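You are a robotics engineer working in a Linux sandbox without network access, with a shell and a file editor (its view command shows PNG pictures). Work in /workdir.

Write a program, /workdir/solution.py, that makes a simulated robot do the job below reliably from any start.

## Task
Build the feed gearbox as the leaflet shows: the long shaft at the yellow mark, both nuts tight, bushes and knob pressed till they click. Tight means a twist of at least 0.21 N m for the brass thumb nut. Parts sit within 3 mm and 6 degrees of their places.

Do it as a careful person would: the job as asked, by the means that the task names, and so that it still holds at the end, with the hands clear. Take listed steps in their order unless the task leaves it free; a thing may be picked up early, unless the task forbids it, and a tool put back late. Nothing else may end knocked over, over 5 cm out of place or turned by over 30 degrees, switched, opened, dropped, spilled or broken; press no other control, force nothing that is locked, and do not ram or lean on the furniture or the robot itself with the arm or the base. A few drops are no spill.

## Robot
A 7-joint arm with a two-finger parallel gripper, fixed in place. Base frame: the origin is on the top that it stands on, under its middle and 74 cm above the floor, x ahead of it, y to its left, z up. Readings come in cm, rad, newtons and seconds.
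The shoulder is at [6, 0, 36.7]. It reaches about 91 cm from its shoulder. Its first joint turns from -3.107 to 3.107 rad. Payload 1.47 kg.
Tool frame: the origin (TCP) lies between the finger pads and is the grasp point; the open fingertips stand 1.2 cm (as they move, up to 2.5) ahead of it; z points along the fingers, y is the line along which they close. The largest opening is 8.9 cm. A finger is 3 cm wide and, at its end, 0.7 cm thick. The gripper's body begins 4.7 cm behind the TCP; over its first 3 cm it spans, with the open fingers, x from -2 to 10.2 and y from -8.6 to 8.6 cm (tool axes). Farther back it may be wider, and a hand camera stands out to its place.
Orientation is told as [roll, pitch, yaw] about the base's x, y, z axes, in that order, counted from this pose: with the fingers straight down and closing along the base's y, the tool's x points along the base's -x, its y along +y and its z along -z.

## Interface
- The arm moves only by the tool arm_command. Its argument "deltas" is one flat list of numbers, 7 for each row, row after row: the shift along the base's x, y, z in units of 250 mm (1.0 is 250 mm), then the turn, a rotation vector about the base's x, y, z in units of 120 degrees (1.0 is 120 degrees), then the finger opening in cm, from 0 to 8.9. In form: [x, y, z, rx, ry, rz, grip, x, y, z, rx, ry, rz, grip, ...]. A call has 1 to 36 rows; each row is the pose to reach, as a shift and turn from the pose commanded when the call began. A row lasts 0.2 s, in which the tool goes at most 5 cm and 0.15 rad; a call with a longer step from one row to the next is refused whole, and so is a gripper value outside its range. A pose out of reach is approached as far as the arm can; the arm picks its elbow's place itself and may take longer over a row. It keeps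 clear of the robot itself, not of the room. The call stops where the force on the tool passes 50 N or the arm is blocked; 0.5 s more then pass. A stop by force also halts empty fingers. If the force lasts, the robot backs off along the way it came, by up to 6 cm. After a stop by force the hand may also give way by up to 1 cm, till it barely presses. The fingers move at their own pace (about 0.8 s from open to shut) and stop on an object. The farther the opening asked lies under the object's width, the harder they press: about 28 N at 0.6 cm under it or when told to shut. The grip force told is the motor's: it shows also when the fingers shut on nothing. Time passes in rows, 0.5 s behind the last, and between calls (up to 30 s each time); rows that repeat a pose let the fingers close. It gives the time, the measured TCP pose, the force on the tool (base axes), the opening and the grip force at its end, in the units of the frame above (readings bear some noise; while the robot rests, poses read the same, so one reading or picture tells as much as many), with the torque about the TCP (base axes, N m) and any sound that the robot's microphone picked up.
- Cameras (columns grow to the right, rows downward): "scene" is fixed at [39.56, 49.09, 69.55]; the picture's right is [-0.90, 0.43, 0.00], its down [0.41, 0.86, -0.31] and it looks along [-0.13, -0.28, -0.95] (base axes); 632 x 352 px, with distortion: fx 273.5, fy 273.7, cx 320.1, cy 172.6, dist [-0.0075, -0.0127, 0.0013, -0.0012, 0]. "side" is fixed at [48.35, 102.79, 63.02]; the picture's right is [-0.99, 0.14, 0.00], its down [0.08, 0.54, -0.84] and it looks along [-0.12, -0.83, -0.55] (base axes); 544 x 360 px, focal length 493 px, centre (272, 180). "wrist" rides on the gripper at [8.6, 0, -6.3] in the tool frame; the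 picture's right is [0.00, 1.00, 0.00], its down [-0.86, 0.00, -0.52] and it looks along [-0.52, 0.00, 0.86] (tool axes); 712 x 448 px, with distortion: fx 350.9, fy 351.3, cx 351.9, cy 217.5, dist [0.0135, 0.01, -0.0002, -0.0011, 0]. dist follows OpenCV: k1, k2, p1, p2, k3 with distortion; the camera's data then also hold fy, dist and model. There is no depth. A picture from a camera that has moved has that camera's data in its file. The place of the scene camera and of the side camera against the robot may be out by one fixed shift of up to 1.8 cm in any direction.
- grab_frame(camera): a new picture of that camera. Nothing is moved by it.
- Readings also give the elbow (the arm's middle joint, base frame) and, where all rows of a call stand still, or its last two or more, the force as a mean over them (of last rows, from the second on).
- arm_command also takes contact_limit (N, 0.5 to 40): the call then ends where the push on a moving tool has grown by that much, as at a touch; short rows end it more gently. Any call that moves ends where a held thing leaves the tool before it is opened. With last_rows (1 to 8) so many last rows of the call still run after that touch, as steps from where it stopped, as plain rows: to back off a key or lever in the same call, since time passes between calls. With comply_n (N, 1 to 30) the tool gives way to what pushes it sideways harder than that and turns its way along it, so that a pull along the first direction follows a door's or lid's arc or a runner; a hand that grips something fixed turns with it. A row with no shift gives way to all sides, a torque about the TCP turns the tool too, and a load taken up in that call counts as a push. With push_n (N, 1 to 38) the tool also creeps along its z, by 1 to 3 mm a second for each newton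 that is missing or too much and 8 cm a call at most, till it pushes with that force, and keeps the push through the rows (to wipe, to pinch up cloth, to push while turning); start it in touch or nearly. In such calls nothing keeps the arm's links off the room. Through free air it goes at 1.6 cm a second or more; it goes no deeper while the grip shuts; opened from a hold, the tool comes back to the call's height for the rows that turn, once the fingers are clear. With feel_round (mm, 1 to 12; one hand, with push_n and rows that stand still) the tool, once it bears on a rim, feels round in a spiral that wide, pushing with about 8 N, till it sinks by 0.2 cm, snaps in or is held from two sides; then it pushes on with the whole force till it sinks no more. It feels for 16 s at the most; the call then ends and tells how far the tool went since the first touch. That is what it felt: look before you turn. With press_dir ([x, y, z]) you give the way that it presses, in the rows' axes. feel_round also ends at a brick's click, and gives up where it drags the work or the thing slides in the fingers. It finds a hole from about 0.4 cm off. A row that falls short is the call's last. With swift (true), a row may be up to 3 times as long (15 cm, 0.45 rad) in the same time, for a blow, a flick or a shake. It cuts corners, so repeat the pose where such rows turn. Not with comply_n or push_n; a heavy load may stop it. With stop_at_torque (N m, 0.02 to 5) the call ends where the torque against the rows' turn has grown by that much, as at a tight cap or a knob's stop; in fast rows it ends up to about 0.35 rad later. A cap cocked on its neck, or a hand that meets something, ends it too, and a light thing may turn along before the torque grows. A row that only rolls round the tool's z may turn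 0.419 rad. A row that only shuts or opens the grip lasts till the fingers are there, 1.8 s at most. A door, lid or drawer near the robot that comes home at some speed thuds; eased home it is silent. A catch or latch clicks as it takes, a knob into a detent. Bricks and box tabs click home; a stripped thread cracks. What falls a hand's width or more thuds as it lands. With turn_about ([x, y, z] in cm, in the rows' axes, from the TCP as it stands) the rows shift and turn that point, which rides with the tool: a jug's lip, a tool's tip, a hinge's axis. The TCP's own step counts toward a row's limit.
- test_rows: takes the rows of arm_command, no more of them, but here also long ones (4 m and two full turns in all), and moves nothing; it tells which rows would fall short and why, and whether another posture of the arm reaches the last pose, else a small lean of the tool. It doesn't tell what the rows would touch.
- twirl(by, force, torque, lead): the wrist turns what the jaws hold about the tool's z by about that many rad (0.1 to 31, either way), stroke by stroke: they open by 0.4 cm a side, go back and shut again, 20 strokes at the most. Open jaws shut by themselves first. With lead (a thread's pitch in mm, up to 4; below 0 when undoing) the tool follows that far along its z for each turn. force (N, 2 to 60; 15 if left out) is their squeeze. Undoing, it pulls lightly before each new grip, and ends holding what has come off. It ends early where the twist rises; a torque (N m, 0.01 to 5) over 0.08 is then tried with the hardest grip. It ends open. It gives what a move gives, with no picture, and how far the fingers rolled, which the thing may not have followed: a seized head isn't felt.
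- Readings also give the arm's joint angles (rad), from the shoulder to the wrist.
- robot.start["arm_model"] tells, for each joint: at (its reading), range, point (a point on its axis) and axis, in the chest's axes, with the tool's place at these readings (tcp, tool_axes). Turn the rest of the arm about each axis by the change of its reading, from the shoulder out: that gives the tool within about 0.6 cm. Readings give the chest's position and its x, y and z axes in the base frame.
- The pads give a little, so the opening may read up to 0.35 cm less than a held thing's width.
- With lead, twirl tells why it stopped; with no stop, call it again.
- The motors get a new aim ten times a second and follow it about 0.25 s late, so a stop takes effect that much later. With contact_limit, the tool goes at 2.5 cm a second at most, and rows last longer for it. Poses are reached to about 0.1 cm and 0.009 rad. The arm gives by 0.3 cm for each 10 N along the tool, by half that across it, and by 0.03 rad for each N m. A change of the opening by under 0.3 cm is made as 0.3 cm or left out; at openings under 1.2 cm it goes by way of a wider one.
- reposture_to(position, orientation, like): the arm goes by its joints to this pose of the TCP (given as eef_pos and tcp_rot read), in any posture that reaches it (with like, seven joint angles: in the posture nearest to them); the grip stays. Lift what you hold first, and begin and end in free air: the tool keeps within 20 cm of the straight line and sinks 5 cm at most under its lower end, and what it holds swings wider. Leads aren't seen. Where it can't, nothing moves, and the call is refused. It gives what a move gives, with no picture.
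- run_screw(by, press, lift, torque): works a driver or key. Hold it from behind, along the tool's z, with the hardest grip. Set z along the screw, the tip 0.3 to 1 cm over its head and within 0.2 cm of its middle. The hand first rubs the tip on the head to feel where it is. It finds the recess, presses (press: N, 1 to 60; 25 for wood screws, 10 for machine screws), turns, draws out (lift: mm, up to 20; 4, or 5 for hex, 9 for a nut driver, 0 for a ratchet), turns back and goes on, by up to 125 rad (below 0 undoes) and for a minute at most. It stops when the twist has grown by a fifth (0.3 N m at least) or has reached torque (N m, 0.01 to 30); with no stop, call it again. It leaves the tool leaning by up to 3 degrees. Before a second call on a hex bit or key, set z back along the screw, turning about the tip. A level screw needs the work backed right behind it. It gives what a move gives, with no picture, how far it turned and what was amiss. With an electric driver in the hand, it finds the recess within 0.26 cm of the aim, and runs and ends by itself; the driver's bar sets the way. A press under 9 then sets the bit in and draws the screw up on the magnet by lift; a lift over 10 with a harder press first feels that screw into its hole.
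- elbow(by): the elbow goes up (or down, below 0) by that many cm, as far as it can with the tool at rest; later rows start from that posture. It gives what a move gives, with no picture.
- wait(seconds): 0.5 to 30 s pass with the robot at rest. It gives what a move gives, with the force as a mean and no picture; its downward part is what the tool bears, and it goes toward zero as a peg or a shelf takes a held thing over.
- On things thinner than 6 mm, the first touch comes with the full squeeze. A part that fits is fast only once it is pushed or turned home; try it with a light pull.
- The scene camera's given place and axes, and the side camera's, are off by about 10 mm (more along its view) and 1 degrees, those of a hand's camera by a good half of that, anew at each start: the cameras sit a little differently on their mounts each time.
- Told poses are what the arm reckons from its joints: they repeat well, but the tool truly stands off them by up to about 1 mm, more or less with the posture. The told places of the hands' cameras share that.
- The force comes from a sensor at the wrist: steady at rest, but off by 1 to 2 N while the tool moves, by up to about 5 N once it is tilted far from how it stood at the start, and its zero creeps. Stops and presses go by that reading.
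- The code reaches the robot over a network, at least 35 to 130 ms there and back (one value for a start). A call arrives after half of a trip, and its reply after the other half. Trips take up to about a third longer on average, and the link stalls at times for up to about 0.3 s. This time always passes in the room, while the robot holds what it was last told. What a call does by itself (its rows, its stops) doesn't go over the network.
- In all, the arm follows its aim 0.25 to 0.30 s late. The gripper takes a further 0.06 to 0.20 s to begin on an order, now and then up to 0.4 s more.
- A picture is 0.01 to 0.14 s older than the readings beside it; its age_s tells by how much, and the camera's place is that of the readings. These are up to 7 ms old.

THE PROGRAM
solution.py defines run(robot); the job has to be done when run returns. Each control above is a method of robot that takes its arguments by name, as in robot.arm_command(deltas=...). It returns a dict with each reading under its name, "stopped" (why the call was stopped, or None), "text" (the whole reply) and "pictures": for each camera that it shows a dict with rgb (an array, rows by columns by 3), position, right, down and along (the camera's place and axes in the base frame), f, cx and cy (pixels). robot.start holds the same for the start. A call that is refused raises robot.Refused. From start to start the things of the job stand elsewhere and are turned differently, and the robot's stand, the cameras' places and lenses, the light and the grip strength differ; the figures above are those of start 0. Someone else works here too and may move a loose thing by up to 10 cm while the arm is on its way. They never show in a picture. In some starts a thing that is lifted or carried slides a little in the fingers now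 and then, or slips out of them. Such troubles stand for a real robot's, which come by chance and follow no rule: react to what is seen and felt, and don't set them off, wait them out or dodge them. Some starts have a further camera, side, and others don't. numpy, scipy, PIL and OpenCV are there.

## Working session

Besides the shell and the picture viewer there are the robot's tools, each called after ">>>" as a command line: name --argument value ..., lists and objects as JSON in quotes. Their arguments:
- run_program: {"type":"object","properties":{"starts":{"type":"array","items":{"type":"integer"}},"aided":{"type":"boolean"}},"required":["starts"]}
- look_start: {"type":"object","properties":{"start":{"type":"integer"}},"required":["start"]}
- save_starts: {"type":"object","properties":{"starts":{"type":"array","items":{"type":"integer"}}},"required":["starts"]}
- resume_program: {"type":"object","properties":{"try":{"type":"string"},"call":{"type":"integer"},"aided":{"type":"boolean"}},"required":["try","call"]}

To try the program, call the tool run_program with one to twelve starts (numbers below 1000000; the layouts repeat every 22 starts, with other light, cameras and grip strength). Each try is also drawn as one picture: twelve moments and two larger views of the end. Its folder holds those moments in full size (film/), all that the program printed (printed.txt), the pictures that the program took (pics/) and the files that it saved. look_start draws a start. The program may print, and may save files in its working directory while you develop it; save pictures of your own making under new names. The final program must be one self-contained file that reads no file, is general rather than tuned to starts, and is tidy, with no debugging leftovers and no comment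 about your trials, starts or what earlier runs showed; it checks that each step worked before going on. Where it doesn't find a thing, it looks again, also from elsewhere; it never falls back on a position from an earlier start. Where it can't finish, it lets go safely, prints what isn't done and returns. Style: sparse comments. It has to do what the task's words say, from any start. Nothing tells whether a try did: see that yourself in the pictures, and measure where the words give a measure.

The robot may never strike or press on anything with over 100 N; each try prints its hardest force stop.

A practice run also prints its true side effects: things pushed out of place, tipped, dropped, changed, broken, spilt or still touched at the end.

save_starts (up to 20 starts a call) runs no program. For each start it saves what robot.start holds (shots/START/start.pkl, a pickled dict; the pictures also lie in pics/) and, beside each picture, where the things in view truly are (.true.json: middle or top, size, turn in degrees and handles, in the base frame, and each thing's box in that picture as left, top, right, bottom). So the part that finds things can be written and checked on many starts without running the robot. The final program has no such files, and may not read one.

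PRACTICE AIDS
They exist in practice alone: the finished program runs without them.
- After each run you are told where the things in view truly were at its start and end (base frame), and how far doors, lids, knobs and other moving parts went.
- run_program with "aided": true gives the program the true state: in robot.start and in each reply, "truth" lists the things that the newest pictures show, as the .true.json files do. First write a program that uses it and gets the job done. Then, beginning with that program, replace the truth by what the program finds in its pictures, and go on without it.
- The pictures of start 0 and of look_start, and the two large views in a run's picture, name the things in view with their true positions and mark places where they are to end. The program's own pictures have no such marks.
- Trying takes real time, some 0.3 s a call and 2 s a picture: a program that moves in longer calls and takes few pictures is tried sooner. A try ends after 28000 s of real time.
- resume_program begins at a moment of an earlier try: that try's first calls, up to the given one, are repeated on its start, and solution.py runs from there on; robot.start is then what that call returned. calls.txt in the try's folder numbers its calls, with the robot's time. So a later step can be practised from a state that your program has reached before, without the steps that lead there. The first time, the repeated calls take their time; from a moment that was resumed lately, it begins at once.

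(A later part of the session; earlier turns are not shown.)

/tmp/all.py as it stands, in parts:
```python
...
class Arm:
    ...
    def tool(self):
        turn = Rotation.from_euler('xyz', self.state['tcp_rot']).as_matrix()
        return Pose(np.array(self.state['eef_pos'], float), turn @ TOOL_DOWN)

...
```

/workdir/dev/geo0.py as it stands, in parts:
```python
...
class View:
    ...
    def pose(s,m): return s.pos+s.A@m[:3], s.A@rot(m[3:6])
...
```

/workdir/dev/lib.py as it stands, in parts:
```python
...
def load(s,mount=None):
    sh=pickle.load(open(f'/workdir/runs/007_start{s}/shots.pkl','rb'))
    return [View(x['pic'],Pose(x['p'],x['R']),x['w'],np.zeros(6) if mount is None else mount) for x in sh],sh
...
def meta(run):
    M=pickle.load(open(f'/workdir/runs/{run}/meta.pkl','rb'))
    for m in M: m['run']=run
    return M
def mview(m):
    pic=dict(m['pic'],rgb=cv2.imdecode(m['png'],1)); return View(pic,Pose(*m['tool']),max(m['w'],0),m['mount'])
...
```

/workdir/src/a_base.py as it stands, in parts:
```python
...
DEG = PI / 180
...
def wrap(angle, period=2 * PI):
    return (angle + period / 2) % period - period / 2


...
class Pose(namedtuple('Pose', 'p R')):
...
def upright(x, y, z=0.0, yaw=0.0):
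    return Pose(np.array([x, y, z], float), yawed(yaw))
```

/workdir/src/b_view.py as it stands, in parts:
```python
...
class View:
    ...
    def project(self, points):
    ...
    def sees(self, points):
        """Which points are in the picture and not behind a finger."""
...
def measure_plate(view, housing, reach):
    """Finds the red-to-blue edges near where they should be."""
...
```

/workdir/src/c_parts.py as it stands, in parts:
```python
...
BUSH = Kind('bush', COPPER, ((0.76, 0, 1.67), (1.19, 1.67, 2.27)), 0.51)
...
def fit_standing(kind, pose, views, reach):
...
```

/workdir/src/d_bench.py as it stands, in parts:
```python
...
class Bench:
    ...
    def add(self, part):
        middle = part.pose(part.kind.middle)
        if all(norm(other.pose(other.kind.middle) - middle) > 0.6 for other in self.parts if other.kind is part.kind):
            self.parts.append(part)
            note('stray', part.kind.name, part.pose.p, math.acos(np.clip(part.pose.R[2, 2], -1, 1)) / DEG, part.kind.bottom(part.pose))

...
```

```bash
cd /workdir && cat dev/st.sh dev/lg.sh dev/build.sh; ls runs | tail -12; dev/lg.sh 023_start54 | cut -c1-200 | head -120
```

```text
#!/bin/bash
# st.sh RUN : only the steps with trouble
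/workdir/dev/lg.sh $1 ${2:-150} | grep -v '   locate\|   plan\|   hold 0.0[08] 0.00' | awk '/^====/{if(t)printf "%s",b; b="";t=0} {b=b $0 "\n"} /TROUBLE|REFUSED|Trace/{t=1} END{if(t)printf "%s",b}'
#!/bin/bash
# lg.sh RUN : the story without the routine lines
grep -v '^#' /workdir/runs/$1/log.txt | grep -v '   there\|   touch\|   pressed.*True\|   turn \|   calibrated\|   found\|^  File\|^    [ ~a-zA-Z]' | sed 's/ after call/ @/; s/ wall.*//' | cut -c1-${2:-190}
#!/bin/bash
# build.sh LAST DROPS [RUN FIRST]
cd /workdir; cat src/*.py > solution.py; echo "LAST=$1; DROPS=$2; RESUME='$3'; FIRST=${4:-0}; OVER=${OVER:-0}" >> solution.py; cat dev/tail.py >> solution.py
python -c "import ast;ast.parse(open('solution.py').read())"; [ -n "$3" ] && grep "==== step $4 " runs/$3/log.txt; true
022_start23
022_start25
022_start26
022_start28
022_start40
022_start41
023_start52
023_start54
023_start55
023_start56
023_start57
023_start59
   surveyed 8 0
==== step 0 bush @ 43
   locate bush [0.11, -0.04, 0.0] 0.00 0.81
   plan 1.44
   grasp bush [44.08, 36.72, 4.14] -140.00 0.00 3.50 0.67 2.40
   locate bush [-0.03, -0.015, 0.0] 0.00 0.64
   hold 0.00 0.00 0.00 0.55
   sink 1.05 1.08 [4.03, -0.09]
==== step 1 bush @ 75
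   locate bush [0.06, -0.05, 0.0] 0.00 0.81
   plan 1.42
   grasp bush [53.57, 39.57, 4.14] -140.00 0.00 3.50 0.67 2.40
   locate bush [-0.165, 0.085, 0.0] 0.00 0.04
   TROUBLE the bush is not where it was
   spots [[18.6, 10.7, 1.1], [18.8, 10.9, 0.6]] ['bush']
   identify [18.59, 10.7, 1.14] [('bush', 1.34)]
   stray bush [45.58, 43.06, 0.0] 0.00 -0.00
   locate bush [0.04, -0.005, 0.0] 0.00 0.81
   plan 1.43
   grasp bush [45.62, 43.06, 4.14] -130.00 0.00 3.50 0.67 2.40
   locate bush [-0.02, 0.02, 0.0] 0.00 0.65
   hold 0.00 0.00 0.00 0.60
   sink 1.05 2.55 [0.0, 0.019]
   sink 1.05 2.56 [-0.166, 0.019]
   sink 1.05 2.57 [0.197, 0.015]
   sink 1.05 2.52 [0.022, -0.152]
   sink 1.05 2.57 [-0.02, 0.202]
   sink 1.05 2.55 [-0.394, 0.072]
   sink 1.05 2.59 [0.398, -0.042]
   sink 1.05 2.53 [-0.321, -0.146]
   sink 1.05 2.60 [0.308, 0.116]
   sink 1.05 2.58 [-0.232, 0.314]
   sink 1.05 1.82 [0.166, -0.172]
   sink 1.05 1.76 [0.185, -0.178]
   sink 1.05 1.63 [0.14, -0.171]
   sink 1.05 1.64 [0.132, -0.173]
   sink 1.05 1.74 [0.176, -0.179]
   TROUBLE the bush does not go into its place
   sink 0.00 0.02 [16.02, 9.02]
   parked bush 0.00 0.00
   identify [16.0, 9.0, 1.14] [('bush', 1.34)]
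   stray bush [44.68, 40.01, 0.0] 0.00 -0.00
   locate bush [0.045, 0.03, 0.0] 0.00 0.82
   plan 1.43
   grasp bush [44.72, 40.04, 4.14] -130.00 0.00 3.50 0.67 2.40
   locate bush [-0.035, 0.0, 0.0] 0.00 0.65
   hold 0.00 0.00 0.00 0.50
   sink 1.05 2.56 [0.01, -0.01]
   sink 1.05 2.58 [-0.187, 0.065]
   sink 1.05 2.57 [0.238, -0.059]
   sink 1.05 2.54 [-0.06, -0.123]
   sink 1.05 2.56 [0.052, 0.098]
   sink 1.05 2.55 [-0.351, 0.038]
   sink 1.05 2.46 [0.275, -0.139]
   sink 1.05 2.52 [-0.205, -0.035]
   sink 1.05 2.59 [0.29, 0.175]
   sink 1.05 2.56 [-0.157, 0.136]
   sink 1.05 2.38 [0.316, -0.208]
   sink 1.05 2.58 [-0.68, 0.132]
   sink 1.05 2.17 [0.464, -0.261]
   sink 1.05 2.38 [0.364, -0.176]
   sink 1.05 2.52 [0.6, -0.274]
   sink 1.05 2.17 [0.549, -0.291]
   sink 1.05 2.15 [0.535, -0.259]
   sink 1.05 2.43 [0.022, -0.136]
   sink 1.05 2.60 [0.773, -0.388]
   sink 1.05 2.47 [0.253, -0.363]
   sink 1.05 2.34 [0.695, -0.257]
   sink 1.05 2.50 [0.356, 0.037]
   sink 1.05 2.23 [0.683, -0.365]
   sink 1.05 2.50 [-0.139, -0.192]
   sink 1.05 1.99 [0.917, -0.401]
   sink 1.05 2.35 [0.172, -0.163]
   sink 1.05 1.96 [1.243, -0.454]
   TROUBLE the bush does not go into its place
   sink 0.00 -0.12 [18.02, 3.01]
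   parked bush 0.00 0.11
   identify [18.0, 3.0, 1.14] [('bush', 0.99)]
   stray bush [49.45, 36.65, 0.76] 76.33 0.00
   locate bush [0.11, -0.035, 0.0] 0.00 0.53
   plan 6.57
   grasp bush [51.19, 38.11, 3.5] -137.54 -24.00 3.50 0.52 2.40
   locate bush [-0.27, -0.095, 0.0] 0.00 0.66
   sink 0.00 0.01 [7.0, 17.98]
   parked bush 0.00 52.32
   identify [7.0, 18.0, 1.14] [('bush', 1.32)]
   stray bush [32.13, 40.06, 0.0] 0.00 -0.00
   locate bush [0.04, 0.04, -0.0] 0.00 0.81
   plan 1.43
   grasp bush [32.17, 40.1, 4.14] -120.00 0.00 3.50 0.67 2.40
   locate bush [-0.005, -0.03, -0.0] 0.00 0.64
   hold 0.00 0.00 0.00 0.59
   sink 1.05 2.59 [-0.026, 0.003]
   sink 1.05 2.58 [-0.176, 0.045]
   sink 1.05 2.54 [0.114, -0.073]
   sink 1.05 2.56 [-0.026, -0.115]
   sink 1.05 2.58 [0.028, 0.146]
   sink 1.05 2.58 [-0.367, 0.077]
   sink 1.05 2.62 [0.398, -0.1]
   sink 1.05 2.57 [-0.341, -0.099]
   sink 1.05 2.60 [0.297, 0.092]
   sink 1.05 2.57 [-0.239, 0.332]
   sink 1.05 1.69 [0.157, -0.164]
   sink 1.05 1.09 [0.075, -0.161]
==== step 2 bush @ 527
   locate bush [0.005, 0.05, 0.0] 0.00 0.82
   plan 5.72
   grasp bush [75.07, 42.81, 4.18] -150.00 32.00 3.50 0.57 2.40
   locate bush [0.04, 0.0, 0.0] 0.00 0.72
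   sink 0.00 -0.06 [16.08, 9.02]
   parked bush 0.00 31.80
   identify [16.0, 9.0, 1.14] [('bush', 1.3)]
   stray bush [44.79, 40.15, 0.0] 0.00 0.00
   locate bush [0.055, 0.01, -0.0] 0.00 0.82
   plan 1.43
   grasp bush [44.84, 40.16, 4.14] -130.00 0.00 3.50 0.67 2.40
   locate bush [-0.02, 0.015, -0.0] 0.00 0.65
   hold 0.00 0.00 0.00 0.57
   sink 1.05 2.56 [-3.97, -0.0]
   sink 1.05 2.53 [-4.15, 0.06]
```

```bash
cd /workdir && for r in runs/023_*; do echo $r; grep -E "calibrated" $r/printed.txt | tail -1 | cut -c1-200; grep -E "sink" $r/printed.txt | head -12 | cut -c1-120; done
```

```text
runs/023_start52
runs/023_start54
runs/023_start55
runs/023_start56
runs/023_start57
runs/023_start59
```

```bash
cd /workdir && ls runs/023_start54 | head -20; for r in runs/02[123]_*; do echo $r; grep -E "calibrated" $r/log.txt | tail -1 | cut -c1-200; grep -E "sink 1.05" $r/log.txt | head -6 | cut -c1-120; done; cat dev/tail.py
```

```text
calls.txt
film
film.png
log.txt
meta.pkl
pics
printed.txt
solution.py
state0.pkl
state1.pkl
state10.pkl
state2.pkl
state3.pkl
state4.pkl
state5.pkl
state6.pkl
state7.pkl
state8.pkl
state9.pkl
runs/021_start23
   calibrated [0.026, 0.222, 0.201, -0.001, -0.001, -0.001] [39.92, 22.24, 0.0] 44.97 0.11
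   sink 1.05 1.11 [4.04, -0.02]
   sink 1.05 1.10 [0.022, 0.009]
   sink 1.05 1.12 [-3.99, -0.0]
runs/021_start25
   calibrated [0.24, 0.041, -0.306, -0.01, -0.0, 0.001] [43.39, 25.68, 0.0] 45.01 0.17
   sink 1.05 1.12 [4.02, 0.03]
   sink 1.05 1.11 [0.035, 0.031]
runs/021_start26
   calibrated [-0.171, 0.039, -0.809, -0.0, -0.006, 0.001] [49.04, -7.52, 0.0] -0.02 0.11
   sink 1.05 1.12 [4.06, 0.0]
   sink 1.05 1.14 [0.044, 0.011]
   sink 1.05 2.43 [-3.95, -0.01]
   sink 1.05 2.55 [-4.14, 0.02]
   sink 1.05 1.57 [-3.89, -0.02]
   sink 1.05 1.72 [-3.9, -0.03]
runs/021_start28
   calibrated [0.217, -0.27, -0.039, -0.004, 0.005, 0.0] [39.9, 29.32, 0.0] 44.96 0.17
   sink 1.05 1.14 [4.07, 0.0]
   sink 1.05 1.14 [0.054, -0.023]
runs/021_start29
   calibrated [-0.651, 0.137, 0.194, -0.009, 0.002, 0.01] [43.58, 25.84, 0.0] 45.04 0.12
   sink 1.05 1.12 [4.03, 0.0]
   sink 1.05 1.13 [0.086, 0.013]
   sink 1.05 1.12 [-3.97, -0.01]
runs/021_start36
   calibrated [0.262, -0.69, 0.41, 0.002, 0.003, 0.003] [40.06, 22.25, 0.0] 44.99 0.14
   sink 1.05 1.12 [4.04, 0.02]
   sink 1.05 1.11 [0.027, 0.019]
   sink 1.05 1.13 [-4.0, 0.05]
runs/022_start23
   calibrated [0.027, 0.241, 0.219, -0.0, -0.001, -0.002] [39.91, 22.23, 0.0] 45.00 0.12
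   sink 1.05 1.11 [4.01, 0.04]
   sink 1.05 1.12 [0.015, 0.01]
   sink 1.05 1.09 [-3.97, 0.01]
runs/022_start25
   calibrated [0.232, 0.062, -0.308, -0.009, -0.0, 0.001] [43.39, 25.71, 0.0] 45.01 0.13
   sink 1.05 1.13 [4.05, 0.0]
   sink 1.05 2.46 [0.017, 0.006]
   sink 1.05 2.55 [-0.151, 0.014]
   sink 1.05 2.09 [0.207, -0.047]
   sink 1.05 1.07 [-0.016, 0.013]
   sink 1.05 1.12 [-3.98, 0.01]
runs/022_start26
   calibrated [-0.152, 0.029, -0.823, -0.001, -0.006, 0.001] [49.04, -7.53, 0.0] -0.04 0.11
   sink 1.05 1.10 [4.05, 0.0]
   sink 1.05 1.12 [0.072, -0.014]
   sink 1.05 1.14 [-3.94, -0.01]
runs/022_start28
   calibrated [0.223, -0.256, -0.02, -0.003, 0.005, 0.0] [39.9, 29.33, 0.0] 44.97 0.19
   sink 1.05 1.12 [4.05, -0.01]
   sink 1.05 1.14 [0.051, -0.011]
   sink 1.05 1.11 [-3.92, -0.05]
runs/022_start40
   calibrated [-0.225, 0.314, 0.346, 0.001, -0.002, 0.009] [39.9, 22.22, 0.0] 44.99 0.13
   sink 1.05 1.14 [4.03, 0.03]
   sink 1.05 1.14 [0.069, 0.027]
   sink 1.05 1.13 [-3.96, 0.02]
runs/022_start41
   calibrated [-0.025, -0.38, -0.031, -0.004, 0.005, -0.002] [48.94, -7.48, 0.0] -0.03 0.11
   sink 1.05 1.12 [4.01, -0.07]
   sink 1.05 1.13 [-0.023, -0.051]
   sink 1.05 1.11 [-3.94, -0.08]
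runs/023_start52
   calibrated [0.064, 0.294, -1.018, 0.003, 0.014, 0.003] [48.89, -7.57, 0.0] -0.07 0.12
   sink 1.05 1.13 [4.08, -0.0]
   sink 1.05 1.12 [0.091, 0.018]
   sink 1.05 1.10 [-3.95, 0.0]
runs/023_start54
   calibrated [-0.068, -0.27, 0.11, -0.002, 0.008, -0.002] [39.92, 22.37, 0.0] 44.96 0.17
   sink 1.05 1.08 [4.03, -0.09]
   sink 1.05 2.55 [0.0, 0.019]
   sink 1.05 2.56 [-0.166, 0.019]
   sink 1.05 2.57 [0.197, 0.015]
   sink 1.05 2.52 [0.022, -0.152]
   sink 1.05 2.57 [-0.02, 0.202]
runs/023_start55
   calibrated [-0.648, -0.084, -0.569, 0.006, 0.012, -0.007] [39.96, 22.38, 0.0] 45.03 0.16
   sink 1.05 1.11 [3.99, -0.04]
   sink 1.05 1.11 [0.019, -0.073]
   sink 1.05 1.11 [-3.97, -0.06]
runs/023_start56
   calibrated [-0.249, -0.267, -0.438, -0.001, 0.011, 0.002] [49.09, -7.66, 0.0] -0.09 0.25
   sink 1.05 1.13 [3.98, 0.04]
   sink 1.05 2.40 [-0.061, 0.017]
   sink 1.05 2.50 [-0.191, 0.027]
   sink 1.05 2.48 [0.039, -0.043]
   sink 1.05 2.50 [-0.005, -0.082]
   sink 1.05 2.45 [-0.021, 0.079]
runs/023_start57
   calibrated [0.071, -0.194, 0.278, -0.005, 0.003, -0.004] [39.88, 22.27, 0.0] 44.99 0.13
   sink 1.05 1.14 [4.04, -0.05]
   sink 1.05 1.12 [0.022, -0.061]
   sink 1.05 1.14 [-3.96, -0.04]
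runs/023_start59
   calibrated [0.659, 0.112, -0.961, 0.008, 0.002, 0.004] [48.93, -7.59, 0.0] 0.02 0.11
   sink 1.05 1.11 [4.04, 0.0]
   sink 1.05 1.12 [0.086, -0.007]
   sink 1.05 1.09 [-3.98, 0.04]
import pickle, traceback, time
LOG = open('log.txt', 'w'); META = []; COUNT = [0]
KINDS = {k.name: k for k in list(GRIPS) + [RACK, STRIP]}
def fmt(x):
    if isinstance(x, np.ndarray): return str(np.round(x.astype(float), 3 if abs(x).max() < 2 else 2).tolist())
    if isinstance(x, (float, np.floating)): return f'{x:.2f}'
    return str(x)
def note(*a): LOG.write('   ' + ' '.join(map(fmt, a)) + '\n'); LOG.flush()
def tag(name, part, view=None):
    META[-1].update(tag=name, kind=part.kind.name, pose=(part.pose.p, part.pose.R))
class Proxy:
    def __init__(s, r): s.r = r; s.start = r.start; s.Refused = r.Refused; s.last = ''
    def __getattr__(s, n):
        def call(**k):
            try: o = getattr(s.r, n)(**k)
            except s.r.Refused as e: LOG.write(f'REFUSED {n} {e}\n'); raise
            COUNT[0] += 1
            if n == 'grab_frame':
                a = JOB.arm
                META.append(dict(pic={x: y for x, y in o['pictures']['wrist'].items() if x != 'rgb'}, png=cv2.imencode('.png', o['pictures']['wrist']['rgb'])[1], tool=(a.tool.p, a.tool.R), w=a.width, mount=a.mount, tag='', call=COUNT[0], truth=o.get('truth')))
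                LOG.write(f'#{COUNT[0]} look {len(META) - 1}\n')
            else:
                extra = [l.replace('the force on the tool changed by as much as was asked', 'TOUCH').split('; the commanded')[0] for l in o['text'].split('\n') if not l.startswith(('clock', 'eef_pos', 'tcp_rot', 'force', 'mean force', 'wrist_torque', 'gripper_width', 'grip_force', 'joint angles', 'elbow', 'chest', 'joints allow', 'hardest press', 'stops so far'))]
                opts = {x: y for x, y in k.items() if x not in ('deltas', 'position', 'orientation', 'like')}
                LOG.write(f"#{COUNT[0]} {n[:4]} {opts or ''} t{o['clock']:.0f} p{o['eef_pos']} yaw{o['tcp_rot'][2] / DEG:.1f} F{o['force']} Tz{o['wrist_torque'][2]} w{o['gripper_width']} q{' '.join(f'{x:.1f}' for x in o['joint angles']) if n == 'reposture_to' or abs(o['joint angles'][2]) > 0.15 else ''} {' | '.join(extra)}\n")
            LOG.flush(); s.last = n
            return o
        return call
class Pk(pickle.Pickler):
    def persistent_id(s, o):
        if isinstance(o, Kind): return ('k', o.name)
        if isinstance(o, Proxy): return ('r', '')
        if isinstance(o, type) and o.__name__ in ('Pose', 'Step', 'Part', 'Job', 'Arm', 'Hand', 'Bench', 'Kinematics', 'Grasp', 'View'): return ('c', o.__name__)
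class Up(pickle.Unpickler):
    def persistent_load(s, i): return KINDS[i[1]] if i[0] == 'k' else s.robot if i[0] == 'r' else globals()[i[1]]
def snapshot(i):
    kept = [(v, v.__dict__.pop('classes')) for v in JOB.first_views if 'classes' in v.__dict__]
    st = JOB.arm.state; JOB.arm.state = {k: v for k, v in st.items() if k != 'pictures'}
    Pk(open(f'state{i}.pkl', 'wb')).dump((JOB, COUNT[0])); JOB.arm.state = st
    for v, x in kept: v.classes = x
    LOG.write(f'==== step {i} {STEPS[i].kind.name if i < len(STEPS) else "end"} after call {COUNT[0]} wall {time.strftime("%H:%M:%S")}\n')
final_run = run
def run(robot):
    global JOB
    robot = Proxy(robot); t0 = time.process_time()
    try:
        if RESUME:
            u = Up(open(f'/workdir/runs/{RESUME}/state{FIRST}.pkl', 'rb')); u.robot = robot; JOB, COUNT[0] = u.load()
        else:
            JOB = Job(robot); JOB.set_up()
        rng = np.random.default_rng(int(abs(JOB.arm.mount[0]) * 1e6))
        chosen = set(rng.choice(19, DROPS, replace=False, p=WEIGHTS / WEIGHTS.sum())) if DROPS else ()
        for i in range(FIRST, LAST):
            snapshot(i); FUMBLE[:] = [rng] if i in chosen else []; JOB.do(STEPS[i])
        snapshot(LAST); print('done')
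    except Exception:
        LOG.write(traceback.format_exc()); print(traceback.format_exc()[-300:])
    try: JOB.withdraw()
    except Exception: LOG.write(traceback.format_exc())
    pickle.dump(META, open('meta.pkl', 'wb'))
    import resource; print('cpu', round(time.process_time() - t0), 'MB', resource.getrusage(0).ru_maxrss // 1024)

WEIGHTS = np.array([2, 2, 2, 4, 2, 2, 1, 1, 1, 1, 1, 1, 2, 2, 2, 3, 2, 2, 4.0]); FUMBLE = []; plain_pick = Hand.pick
def fumbling_pick(hand, part, grasp):
    plain_pick(hand, part, grasp)
    if FUMBLE:
        rng, arm, kind = FUMBLE.pop(), hand.arm, part.kind
        held = arm.aim @ hand.hold; tilt = rng.uniform(0, 5 if kind.bar else 15) * DEG
        R = rot(yawed(rng.uniform(0, 7))[:, 0] * tilt); mid = held(kind.middle); z = rng.uniform(part.pose.p[2] + 3.5, 10)
        goal = Pose(np.r_[mid[:2], z + kind.height / 2] - R @ held.R @ kind.middle, R @ held.R) @ hand.hold.inverse()
        if hand.can_follow(arm.aim, goal) and hand.bench.gauge(part)(goal(hand_points(hand.span + 1))) > 0.5: arm.move(goal)
        note('PRACTICE DROP', kind.name, mid, z, tilt / DEG)
        arm.grip(hand.span + 0.7); arm.grip(hand.span - 0.8); hand.check_held()
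Hand.pick = fumbling_pick
plain_look = Hand.has_swivelled
def fumbling_look(hand):
    if OVER and FUMBLE:
        rng, arm = FUMBLE.pop(), hand.arm
        shift = np.r_[rng.normal(0, 1.5, 2) * (rng.random() < 0.75), 0]; goal = arm.aim.moved(shift)
        if hand.can_follow(arm.aim, goal): arm.move(goal)
        note('PRACTICE DROP over the housing', hand.held.kind.name, shift)
        arm.grip(hand.span + 0.7); arm.grip(hand.span - 0.8); hand.check_held()
    return plain_look(hand)
Hand.has_swivelled = fumbling_look
if OVER: Hand.pick = plain_pick; WEIGHTS = np.ones(19)
```

```bash
cd /workdir && cat dev/lib.py; python - <<'E'
import pickle,glob,numpy as np,re
for r in sorted(glob.glob('runs/02[0-3]_*')):
    try: m=pickle.load(open(r+'/meta.pkl','rb'))
    except Exception as e: print(r,'nometa'); continue
    tr=None
    for e in m:
        for t in (e.get('truth') or []):
            if 'housing' in t.get('name',''): tr=t;break
        if tr: break
    cal=[l for l in open(r+'/log.txt') if 'calibrated' in l]
    print(r, {k:v for k,v in (tr or {}).items() if k not in('box','name','handles')}, cal[-1].strip()[11:] if cal else '')
E
```

```text
import glob,pickle,sys,time
exec(''.join(open(f).read() for f in sorted(glob.glob('/workdir/src/*.py'))))
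S=[1,2,4,6,7,8,13,14,15,16,18,19]
def load(s,mount=None):
    sh=pickle.load(open(f'/workdir/runs/007_start{s}/shots.pkl','rb'))
    return [View(x['pic'],Pose(x['p'],x['R']),x['w'],np.zeros(6) if mount is None else mount) for x in sh],sh
def truth(sh):
    T={}
    for x in sh:
        for t in x.get('truth',[]): T[(t['name'],tuple(t['centre']))]=t
    return list(T.values())
def save(name,im): cv2.imwrite('/workdir/v/'+name+'.png',np.clip(im,0,255).astype(np.uint8)[...,::-1] if im.ndim==3 else np.clip(im,0,255).astype(np.uint8))
def tile(ims,cols):
    h=max(i.shape[0] for i in ims); w=max(i.shape[1] for i in ims)
    ims=[np.pad(i if i.ndim==3 else np.dstack([i]*3),((0,h-i.shape[0]+2),(0,w-i.shape[1]+2),(0,0))) for i in ims]
    while len(ims)%cols: ims.append(ims[0]*0)
    return np.vstack([np.hstack(ims[j:j+cols]) for j in range(0,len(ims),cols)])
def loadcal(s):
    m,p,y=pickle.load(open('/workdir/dev/cal.pkl','rb'))[s]
    V,sh=load(s,m); return V,sh,upright(p[0],p[1],0,y)
M0=np.array([0.3994,0.404,0.7947,-0.0063,0.0003,-0.006])
def loadrun(path,m=M0):
    sh=pickle.load(open(f'/workdir/runs/{path}/shots.pkl','rb'))
    return [View(x['pic'],Pose(x['p'],x['R']),x['w'],m) for x in sh]
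def ortho(w,pose,hx,hy,z,k=60,gamma=.7,grid=True):
    u,v=np.meshgrid(np.arange(-hx*k,hx*k+1)/k,np.arange(hy*k,-hy*k-1,-1)/k)
    im=255*(np.clip(w.sample(w.rgb,w.project(pose(np.dstack([u,v,0*u+z])))),0,255)/255)**gamma
    im=np.ascontiguousarray(im)
    if grid:
        for x in np.arange(-int(hx),hx+.01,.5):
            for y in np.arange(-int(hy),hy+.01,.5): cv2.circle(im,(int(round((x+hx)*k)),int(round((hy-y)*k))),1 if (x%1 or y%1) else 2,(0,255,255),-1)
    return im
def vert(w,p,hx,z0,z1,k=60,gamma=.7):
    d=w.camera.p-np.r_[p[:2],0]; s=np.array([-d[1],d[0],0])/math.hypot(*d[:2])
    u,v=np.meshgrid(np.arange(-hx*k,hx*k+1)/k,np.arange(z1*k,z0*k-1,-1)/k)
    P=np.r_[p[:2],0]+u[...,None]*s+v[...,None]*UP
    im=np.ascontiguousarray(255*(np.clip(w.sample(w.rgb,w.project(P)),0,255)/255)**gamma)
    for x in np.arange(-int(hx),hx+.01,.5):
        for y in np.arange(math.ceil(z0),z1+.01,.5): cv2.circle(im,(int(round((x+hx)*k)),int(round((z1-y)*k))),1 if (x%1 or y%1) else 2,(0,255,255),-1)
    return im

KINDS={k.name:k for k in list(GRIPS)+[RACK,STRIP]}
def meta(run):
    M=pickle.load(open(f'/workdir/runs/{run}/meta.pkl','rb'))
    for m in M: m['run']=run
    return M
def mview(m):
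    pic=dict(m['pic'],rgb=cv2.imdecode(m['png'],1)); return View(pic,Pose(*m['tool']),max(m['w'],0),m['mount'])
def crop(v,p,half=70,k=2,kind=None,pose=None):
    c=v.project(np.array(p,float)); M=np.array([[k,0,k*(half-c[0])],[0,k,k*(half-c[1])]],float)
    im=np.ascontiguousarray(255*(np.clip(cv2.warpAffine(v.rgb,M,(2*half*k,2*half*k),flags=cv2.INTER_CUBIC),0,255)/255)**.7)
    if kind:
        for q in v.project(pose(kind.edges(pose,v)[0])): cv2.circle(im,tuple(int(round(x*16)) for x in k*(q-c+half)),12,(0,255,0),-1,cv2.LINE_8,4)
    return im

VERBOSE=[False]
def note(*a):
    if VERBOSE[0]: print('  ',*[np.round(x,2).tolist() if isinstance(x,(np.ndarray,float)) else x for x in a])
def tag(*a): pass
class Up(pickle.Unpickler):
    def persistent_load(s,i): return KINDS[i[1]] if i[0]=='k' else s.robot if i[0]=='r' else globals()[i[1]]
def state(run,i,robot=None):
    u=Up(open(f'/workdir/runs/{run}/state{i}.pkl','rb')); u.robot=robot; return u.load()[0]
runs/020_start31 {} [0.523, -0.397, 0.064, -0.005, 0.008, -0.005] [43.67, 25.76, 0.0] 45.20 0.22
runs/020_start35 {} [-0.221, 0.325, 0.183, 0.003, 0.004, -0.008] [40.03, 22.23, 0.0] 45.02 0.12
runs/021_start23 nometa
runs/021_start25 nometa
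runs/021_start26 nometa
runs/021_start28 nometa
runs/021_start29 {} [-0.651, 0.137, 0.194, -0.009, 0.002, 0.01] [43.58, 25.84, 0.0] 45.04 0.12
runs/021_start36 {} [0.262, -0.69, 0.41, 0.002, 0.003, 0.003] [40.06, 22.25, 0.0] 44.99 0.14
runs/022_start23 {} [0.027, 0.241, 0.219, -0.0, -0.001, -0.002] [39.91, 22.23, 0.0] 45.00 0.12
runs/022_start25 {} [0.232, 0.062, -0.308, -0.009, -0.0, 0.001] [43.39, 25.71, 0.0] 45.01 0.13
runs/022_start26 {} [-0.152, 0.029, -0.823, -0.001, -0.006, 0.001] [49.04, -7.53, 0.0] -0.04 0.11
runs/022_start28 {} [0.223, -0.256, -0.02, -0.003, 0.005, 0.0] [39.9, 29.33, 0.0] 44.97 0.19
runs/022_start40 {} [-0.225, 0.314, 0.346, 0.001, -0.002, 0.009] [39.9, 22.22, 0.0] 44.99 0.13
runs/022_start41 {} [-0.025, -0.38, -0.031, -0.004, 0.005, -0.002] [48.94, -7.48, 0.0] -0.03 0.11
runs/023_start52 {} [0.064, 0.294, -1.018, 0.003, 0.014, 0.003] [48.89, -7.57, 0.0] -0.07 0.12
runs/023_start54 {} [-0.068, -0.27, 0.11, -0.002, 0.008, -0.002] [39.92, 22.37, 0.0] 44.96 0.17
runs/023_start55 {} [-0.648, -0.084, -0.569, 0.006, 0.012, -0.007] [39.96, 22.38, 0.0] 45.03 0.16
runs/023_start56 {} [-0.249, -0.267, -0.438, -0.001, 0.011, 0.002] [49.09, -7.66, 0.0] -0.09 0.25
runs/023_start57 {} [0.071, -0.194, 0.278, -0.005, 0.003, -0.004] [39.88, 22.27, 0.0] 44.99 0.13
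runs/023_start59 {} [0.659, 0.112, -0.961, 0.008, 0.002, 0.004] [48.93, -7.59, 0.0] 0.02 0.11
```

```bash
cd /workdir && tail -30 runs/023_start54/printed.txt | cut -c1-400; python - <<'E'
import pickle
m=pickle.load(open('runs/023_start54/meta.pkl','rb'))
seen=set()
for i,e in enumerate(m[:40]):
    for t in (e.get('truth') or []):
        k=(t['name'],tuple(t.get('centre',[])))
        if k not in seen: seen.add(k); print(i,{a:b for a,b in t.items() if a!='box'})
E
```

```text
hot(i); FUMBLE[:] = [rng] if i in chosen else []; JOB.do(STEPS[i])
                                                           ~~~~~~^^^^^^^^^^
  File "solution.py", line 1872, in do
    raise Trouble(f'the {step.kind.name} could not be fitted')
<run_path>.Trouble: the small gear could not be fitted

cpu 663 MB 501
0 {'name': 'long gear shaft', 'centre': [62.2, 33.2, 5.1], 'size': [1.1, 1.3, 9.0], 'yaw': -135.0, 'tilt': 0, 'foot_top_z': [0.6, 9.6]}
0 {'name': 'shaft washer', 'centre': [32.5, 3.5, 2.1], 'size': [2.4, 2.4, 0.4], 'yaw': -135.0, 'tilt': 0, 'foot_top_z': [1.9, 2.3]}
0 {'name': 'short gear shaft', 'centre': [65.6, 36.6, 4.0], 'size': [1.1, 1.3, 6.9], 'yaw': -135.0, 'tilt': 0, 'foot_top_z': [0.6, 7.5]}
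0 {'name': 'shaft washer', 'centre': [28.6, -0.3, 2.1], 'size': [2.4, 2.4, 0.4], 'yaw': -135.0, 'tilt': 0, 'foot_top_z': [1.9, 2.3]}
0 {'name': 'short gear shaft', 'centre': [58.8, 29.9, 4.0], 'size': [1.1, 1.3, 6.9], 'yaw': -135.0, 'tilt': 0, 'foot_top_z': [0.6, 7.5]}
0 {'name': 'shaft washer', 'centre': [24.7, -4.2, 2.1], 'size': [2.4, 2.4, 0.4], 'yaw': -135.0, 'tilt': 0, 'foot_top_z': [1.9, 2.3]}
0 {'name': 'small gear', 'centre': [20.2, 19.6, 0.8], 'size': [3.4, 3.4, 1.6], 'yaw': -126.0, 'tilt': 0, 'foot_top_z': [0.0, 1.6]}
0 {'name': 'large gear', 'centre': [18.8, 5.6, 0.8], 'size': [5.4, 5.4, 1.6], 'yaw': -116.0, 'tilt': 0, 'foot_top_z': [0.0, 1.6]}
0 {'name': 'small gear', 'centre': [51.2, 24.9, 0.8], 'size': [3.4, 3.4, 1.6], 'yaw': -81.0, 'tilt': 0, 'foot_top_z': [0.0, 1.6]}
0 {'name': 'large gear', 'centre': [29.4, 8.8, 0.8], 'size': [5.4, 5.4, 1.6], 'yaw': 37.0, 'tilt': 0, 'foot_top_z': [0.0, 1.6]}
0 {'name': 'gear spacer', 'centre': [38.1, 46.4, 0.8], 'size': [2.0, 2.0, 1.6], 'yaw': -117.0, 'tilt': 0, 'foot_top_z': [0.0, 1.6]}
0 {'name': 'gear spacer', 'centre': [31.9, 23.8, 0.8], 'size': [2.0, 2.0, 1.6], 'yaw': -26.0, 'tilt': 0, 'foot_top_z': [0.0, 1.6]}
0 {'name': 'gear bridge', 'centre': [32.2, 30.1, 0.5], 'size': [20.0, 3.0, 1.0], 'yaw': -135.0, 'tilt': 0, 'foot_top_z': [0.0, 1.0]}
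0 {'name': 'flanged bush', 'centre': [75.6, 43.0, 1.2], 'size': [2.4, 2.4, 2.3], 'yaw': -34.0, 'tilt': 0, 'foot_top_z': [0.0, 2.3]}
0 {'name': 'flanged bush', 'centre': [44.0, 36.6, 1.2], 'size': [2.4, 2.4, 2.3], 'yaw': 29.0, 'tilt': 0, 'foot_top_z': [0.0, 2.3]}
0 {'name': 'flanged bush', 'centre': [53.5, 39.5, 1.2], 'size': [2.4, 2.4, 2.3], 'yaw': -104.0, 'tilt': 0, 'foot_top_z': [0.0, 2.3]}
15 {'name': 'flanged bush', 'centre': [42.7, 25.2, 13.7], 'size': [2.4, 2.4, 2.3], 'yaw': 19.0, 'tilt': 0, 'foot_top_z': [12.5, 14.8]}
16 {'name': 'flanged bush', 'centre': [42.8, 25.1, 2.2], 'size': [2.4, 2.4, 2.3], 'yaw': 19.0, 'tilt': 0, 'foot_top_z': [1.0, 3.3]}
17 {'name': 'flanged bush', 'centre': [45.6, 43.0, 1.2], 'size': [2.4, 2.4, 2.3], 'yaw': -110.0, 'tilt': 0, 'foot_top_z': [0.0, 2.3]}
32 {'name': 'flanged bush', 'centre': [39.9, 22.3, 13.7], 'size': [2.4, 2.4, 2.3], 'yaw': -129.0, 'tilt': 1, 'foot_top_z': [12.5, 14.8]}
33 {'name': 'flanged bush', 'centre': [44.7, 39.9, 1.2], 'size': [2.4, 2.4, 2.3], 'yaw': -113.0, 'tilt': 0, 'foot_top_z': [0.0, 2.3]}
```

```bash
cd /workdir && for r in 023_start54 023_start56; do echo $r; dev/lg.sh $r | grep -E "====|sink|TROUBLE|PRACT|parked" | awk '/sink/{printf "%s%s%s ", $3,$4,$5; next} {print ""; printf "%s: ", $0}' | cut -c1-420; done
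```

```text
023_start54

==== step 0 bush @ 43: 1.08[4.03,-0.09] 
==== step 1 bush @ 75: 
   TROUBLE the bush is not where it was: 2.55[0.0,0.019] 2.56[-0.166,0.019] 2.57[0.197,0.015] 2.52[0.022,-0.152] 2.57[-0.02,0.202] 2.55[-0.394,0.072] 2.59[0.398,-0.042] 2.53[-0.321,-0.146] 2.60[0.308,0.116] 2.58[-0.232,0.314] 1.82[0.166,-0.172] 1.76[0.185,-0.178] 1.63[0.14,-0.171] 1.64[0.132,-0.173] 1.74[0.176,-0.179] 
   TROUBLE the bush does not go into its place: 0.02[16.02,9.02] 
   parked bush 0.00 0.00: 2.56[0.01,-0.01] 2.58[-0.187,0.065] 2.57[0.238,-0.059] 2.54[-0.06,-0.123] 2.56[0.052,0.098] 2.55[-0.351,0.038] 2.46[0.275,-0.139] 2.52[-0.205,-0.035] 2.59[0.29,0.175] 2.56[-0.157,0.136] 2.38[0.316,-0.208] 2.58[-0.68,0.132] 2.17[0.464,-0.261] 2.38[0.364,-0.176] 2.52[0.6,-0.274] 2.17[0.549,-0.291] 2.15[0.535,-0.259] 2.43[0.022,-0.136] 2.60[0.773,-0.388] 2.47[0.253,-0.363] 2.34[0.695,-0.257] 2.
   TROUBLE the bush does not go into its place: -0.12[18.02,3.01] 
   parked bush 0.00 0.11: 0.01[7.0,17.98] 
   parked bush 0.00 52.32: 2.59[-0.026,0.003] 2.58[-0.176,0.045] 2.54[0.114,-0.073] 2.56[-0.026,-0.115] 2.58[0.028,0.146] 2.58[-0.367,0.077] 2.62[0.398,-0.1] 2.57[-0.341,-0.099] 2.60[0.297,0.092] 2.57[-0.239,0.332] 1.69[0.157,-0.164] 1.09[0.075,-0.161] 
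==== step 2 bush @ 527: -0.06[16.08,9.02] 
   parked bush 0.00 31.80: 2.56[-3.97,-0.0] 2.53[-4.15,0.06] 2.57[-3.78,-0.04] 2.48[-4.01,-0.18] 2.57[-3.97,0.11] 2.57[-4.3,0.16] 2.60[-3.6,-0.11] 2.50[-4.22,-0.09] 2.58[-3.73,0.06] 2.54[-4.18,0.15] 2.10[-3.69,-0.24] 2.31[-3.8,-0.17] 2.53[-3.72,-0.2] 2.55[-3.57,-0.43] 2.54[-3.68,-0.07] 2.43[-4.07,-0.13] 2.57[-3.32,-0.31] 2.53[-3.95,-0.43] 2.57[-3.42,-0.09] 1.96[-3.78,-0.21] 2.01[-3.77,-0.2] 2.41[-4.01,-0.13] 2.59[-3.
   TROUBLE the bush does not go into its place: 0.03[18.06,2.98] 
   parked bush 0.00 0.00: 1.08[-3.98,-0.11] 
==== step 3 long shaft @ 752: 0.94[3.94,-0.07] 
==== step 4 short shaft @ 776: 3.26[-0.032,0.002] 3.26[-0.189,0.035] 0.96[0.237,-0.168] 
==== step 5 short shaft @ 808: 2.96[-4.07,-0.06] 0.92[-4.06,-0.06] 
==== step 6 small gear @ 836: 4.59[3.98,-0.05] 3.28[4.01,-0.1] 
==== step 7 large gear @ 862: 4.64[-0.029,-0.014] 3.37[-0.043,-0.07] 
==== step 8 spacer @ 888: 3.30[-3.89,-0.09] 
==== step 9 spacer @ 912: 4.88[4.08,-0.03] 
==== step 10 small gear @ 935: 
   PRACTICE DROP over the housing small gear [-0.133, 0.079, 0.0]: 
   TROUBLE the small gear slipped out of the fingers: 
   TROUBLE the small gear lies where the fingers cannot get at it: 
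   TROUBLE the fingers missed the small gear: 
   TROUBLE the small gear lies where the fingers cannot get at it: 
   TROUBLE the small gear lies where the fingers cannot get at it: 
   TROUBLE the small gear lies where the fingers cannot get at it: 
   TROUBLE the small gear lies where the fingers cannot get at it: 
   TROUBLE the small gear lies where the fingers cannot get at it: 
   TROUBLE the small gear lies where the fingers cannot get at it: 
023_start56

==== step 0 bush @ 91: 1.13[3.98,0.04] 
==== step 1 bush @ 120: 2.40[-0.061,0.017] 2.50[-0.191,0.027] 2.48[0.039,-0.043] 2.50[-0.005,-0.082] 2.45[-0.021,0.079] 2.51[-0.392,0.151] 2.58[0.332,-0.019] 2.52[-0.327,-0.11] 1.91[0.057,0.036] 1.79[0.053,0.047] 1.67[0.025,0.033] 1.65[0.028,0.032] 1.66[0.011,0.032] 
   TROUBLE the bush does not go into its place: -0.04[1.01,15.99] 
   parked bush 0.00 -0.11: 1.13[-0.005,0.017] 
==== step 2 bush @ 289: 
   TROUBLE the bush is not where it was: 2.48[-4.0,0.0] 2.49[-4.14,0.03] 2.00[-3.91,-0.03] 1.54[-3.99,0.02] 
==== step 3 long shaft @ 418: 0.95[4.0,0.03] 
==== step 4 short shaft @ 441: 0.97[-0.027,-0.007] 
==== step 5 short shaft @ 464: 
   PRACTICE DROP over the housing short shaft [0.883, -0.865, 0.0]: 
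   TROUBLE the short shaft slipped out of the fingers: 
   TROUBLE the short shaft is stuck: 
   TROUBLE the short shaft slipped out of the fingers: 0.58[4.44,16.65] 
   parked short shaft 90.00 -0.11: 3.22[-3.98,0.01] 3.26[-4.04,-0.13] 1.14[-4.06,0.07] 
==== step 6 small gear @ 992: 4.60[3.98,-0.02] 3.27[3.97,-0.04] 
==== step 7 large gear @ 1020: 4.66[-0.027,-0.006] 3.35[-0.047,0.003] 
==== step 8 spacer @ 1046: 
   PRACTICE DROP over the housing spacer [2.66, -1.41, 0.0]: 
   TROUBLE the spacer slipped out of the fingers: 0.99[0.79,17.16] 
   parked spacer 90.00 7.79: 0.17[17.08,7.93] 
   parked spacer 6.00 -26.88: 3.22[-4.01,0.01] 
==== step 9 spacer @ 1332: 
   PRACTICE DROP over the housing spacer [-0.829, 0.423, 0.0]: 
   TROUBLE the spacer slipped out of the fingers: 
   TROUBLE the spacer had to be pushed clear: 1.83[0.33,17.04] 
   parked spacer 162.00 56.19: 4.89[3.98,0.01] 
==== step 10 small gear @ 1830: 
```

```bash
cd /workdir && cp -r src old/src6 && cat > dev/rel.py <<'E'
exec(open('/workdir/dev/lib.py').read())
import re
def housing_shift(view,h):
    x=np.zeros(2)
    for reach in (4,2):
        pts,pix,ac=measure_plate(view,h@upright(*x),reach)
        ok=view.sees(h(pts)); pts,pix,ac=pts[ok],pix[ok],ac[ok]
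        r=least_squares(lambda x:((view.project((h@upright(*x))(pts))-pix)*ac).sum(1),x,loss='soft_l1',f_scale=0.3); x=r.x
    return x,len(pts),np.median(abs(r.fun))
for run in sys.argv[1:]:
    M=meta(run); L=open(f'/workdir/runs/{run}/log.txt').read().split('\n')
    c=[l for l in L if 'calibrated' in l][-1]; n=[float(x) for x in re.findall(r'-?\d+\.\d+',c)]; h=upright(n[6],n[7],0,n[9]*DEG)
    print(run)
    for i,m in enumerate(M):
        if m['tag']=='held' and m['kind']=='bush':
            v=mview(m); pose=Pose(*m['pose'])
            x,cnt,res=housing_shift(v,h)
            p,s=fit_standing(BUSH,pose,[v],0.24); d=(p.p-pose.p)@h.R
            k=next(j for j,l in enumerate(L) if l.endswith(f'look {i}') and l.startswith('#'))
            S=[]
            for l in L[k:]:
                if 'sink 1.05' in l: S.append(l.split('1.05 ')[1])
                if '====' in l or 'TROUBLE' in l: break
            print('  ',i,'housing',x.round(3),cnt,round(res,2),'part',d[:2].round(3),round(s,2),'=>',(x-d[:2]).round(3),'hd',round(wrap(v.tool.yaw-h.yaw)/DEG),'|',len(S),S[:1],S[-1:] if len(S)>1 else '')
E
python dev/rel.py 023_start54 023_start56 023_start55 023_start57 023_start52 023_start59 022_start25 022_start26 022_start41 022_start28 021_start29
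```

```text
023_start54
   15 housing [-0.005  0.002] 117 0.07 part [0.004 0.046] 0.55 => [-0.009 -0.044] hd 165 | 1 ['1.08 [4.03, -0.09]'] 
   32 housing [ 0.027 -0.009] 102 0.04 part [0.032 0.074] 0.61 => [-0.004 -0.083] hd 165 | 15 ['2.55 [0.0, 0.019]'] ['1.74 [0.176, -0.179]']
   47 housing [-0.004  0.005] 102 0.06 part [-0.035  0.092] 0.6 => [ 0.032 -0.087] hd 165 | 27 ['2.56 [0.01, -0.01]'] ['1.96 [1.243, -0.454]']
   68 housing [ 0.001 -0.009] 102 0.05 part [0.018 0.053] 0.59 => [-0.017 -0.062] hd 165 | 12 ['2.59 [-0.026, 0.003]'] ['1.09 [0.075, -0.161]']
   77 housing [-0.022  0.004] 75 0.07 part [-0.011  0.088] 0.61 => [-0.012 -0.084] hd 165 | 25 ['2.56 [-3.97, -0.0]'] ['2.60 [-2.89, -0.47]']
   92 housing [ 0.008 -0.003] 75 0.06 part [0.042 0.057] 0.61 => [-0.034 -0.06 ] hd 165 | 1 ['1.08 [-3.98, -0.11]'] 
023_start56
   31 housing [-0.027  0.003] 117 0.11 part [-0.05   0.025] 0.59 => [ 0.023 -0.022] hd 165 | 1 ['1.13 [3.98, 0.04]'] 
   34 housing [-0.003 -0.001] 104 0.12 part [-0.02 -0.  ] 0.59 => [ 0.017 -0.001] hd 165 | 13 ['2.40 [-0.061, 0.017]'] ['1.66 [0.011, 0.032]']
   57 housing [-0.014  0.017] 104 0.11 part [-0.035  0.015] 0.58 => [0.021 0.002] hd 165 | 1 ['1.13 [-0.005, 0.017]'] 
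   86 housing [0.007 0.018] 76 0.11 part [0.015 0.   ] 0.62 => [-0.008  0.018] hd 165 | 4 ['2.48 [-4.0, 0.0]'] ['1.54 [-3.99, 0.02]']
023_start55
   15 housing [-0.007  0.008] 119 0.08 part [0.053 0.081] 0.6 => [-0.06  -0.073] hd 165 | 1 ['1.11 [3.99, -0.04]'] 
   38 housing [0.009 0.013] 104 0.06 part [0.057 0.092] 0.56 => [-0.048 -0.079] hd 165 | 1 ['1.11 [0.019, -0.073]'] 
   55 housing [-0.01   0.021] 78 0.05 part [0.071 0.106] 0.59 => [-0.081 -0.085] hd 165 | 1 ['1.11 [-3.97, -0.06]'] 
023_start57
   15 housing [ 0.018 -0.011] 116 0.08 part [ 0.011 -0.004] 0.63 => [ 0.007 -0.008] hd 165 | 1 ['1.14 [4.04, -0.05]'] 
   32 housing [ 0.    -0.002] 102 0.07 part [-0.011  0.011] 0.61 => [ 0.011 -0.012] hd 165 | 1 ['1.12 [0.022, -0.061]'] 
   35 housing [-0.015 -0.009] 74 0.07 part [-0.011  0.018] 0.64 => [-0.004 -0.027] hd 165 | 1 ['1.14 [-3.96, -0.04]'] 
023_start52
   15 housing [ 0.004 -0.002] 112 0.09 part [ 0.005 -0.06 ] 0.6 => [-0.001  0.058] hd 165 | 1 ['1.13 [4.08, -0.0]'] 
   44 housing [-0.005 -0.014] 102 0.06 part [-0.015 -0.05 ] 0.58 => [0.01  0.036] hd 165 | 1 ['1.12 [0.091, 0.018]'] 
   53 housing [-0.012 -0.012] 75 0.08 part [-0.04 -0.04] 0.59 => [0.028 0.029] hd 165 | 1 ['1.10 [-3.95, 0.0]'] 
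023_start59
   15 housing [ 0.011 -0.015] 110 0.06 part [ 0.02  -0.085] 0.59 => [-0.009  0.07 ] hd 165 | 1 ['1.11 [4.04, 0.0]'] 
   52 housing [-0.021 -0.01 ] 103 0.07 part [-0.095 -0.06 ] 0.6 => [0.074 0.05 ] hd 165 | 1 ['1.12 [0.086, -0.007]'] 
   61 housing [0.024 0.004] 76 0.06 part [ 0.025 -0.06 ] 0.63 => [-0.001  0.064] hd 165 | 1 ['1.09 [-3.98, 0.04]'] 
022_start25
   17 housing [-0.023  0.004] 115 0.09 part [-0.053 -0.039] 0.54 => [0.03  0.043] hd 165 | 1 ['1.13 [4.05, 0.0]'] 
   20 housing [-0.029  0.015] 101 0.12 part [-0.018 -0.025] 0.56 => [-0.011  0.04 ] hd 165 | 4 ['2.46 [0.017, 0.006]'] ['1.07 [-0.016, 0.013]']
   29 housing [-0.005  0.001] 74 0.13 part [-0.014 -0.021] 0.57 => [0.009 0.022] hd 165 | 1 ['1.12 [-3.98, 0.01]'] 
022_start26
   15 housing [0.012 0.009] 113 0.07 part [-0.055 -0.005] 0.59 => [0.067 0.014] hd 165 | 1 ['1.10 [4.05, 0.0]'] 
   18 housing [ 0.02 -0.  ] 103 0.05 part [ 0.    -0.025] 0.57 => [0.02  0.025] hd 165 | 1 ['1.12 [0.072, -0.014]'] 
   27 housing [0.011 0.017] 77 0.08 part [-0.025  0.01 ] 0.6 => [0.036 0.007] hd 165 | 1 ['1.14 [-3.94, -0.01]'] 
022_start41
   29 housing [ 0.013 -0.007] 124 0.08 part [0.015 0.07 ] 0.56 => [-0.002 -0.077] hd 165 | 1 ['1.12 [4.01, -0.07]'] 
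   32 housing [-0.01  -0.013] 103 0.05 part [0.04 0.05] 0.58 => [-0.049 -0.063] hd 165 | 1 ['1.13 [-0.023, -0.051]'] 
   35 housing [-0.008  0.01 ] 77 0.05 part [-0.015  0.095] 0.6 => [ 0.007 -0.085] hd 165 | 1 ['1.11 [-3.94, -0.08]'] 
022_start28
   15 housing [-0.01 -0.02] 102 0.08 part [ 0.028 -0.021] 0.55 => [-0.038  0.001] hd 180 | 1 ['1.12 [4.05, -0.01]'] 
   58 housing [-0.007  0.006] 101 0.06 part [-0.032  0.032] 0.51 => [ 0.025 -0.026] hd -180 | 1 ['1.14 [0.051, -0.011]'] 
   67 housing [-0.    -0.012] 76 0.07 part [-0.046 -0.011] 0.61 => [ 0.046 -0.001] hd 180 | 1 ['1.11 [-3.92, -0.05]'] 
021_start29
   55 housing [-0.004 -0.001] 116 0.08 part [-0.028 -0.057] 0.58 => [0.024 0.056] hd 165 | 1 ['1.12 [4.03, 0.0]'] 
   64 housing [0.012 0.013] 102 0.07 part [-0.025 -0.039] 0.55 => [0.037 0.052] hd 165 | 1 ['1.13 [0.086, 0.013]'] 
   117 housing [ 0.01  -0.005] 75 0.05 part [ 0.046 -0.103] 0.6 => [-0.036  0.097] hd 165 | 1 ['1.12 [-3.97, -0.01]'] 
```

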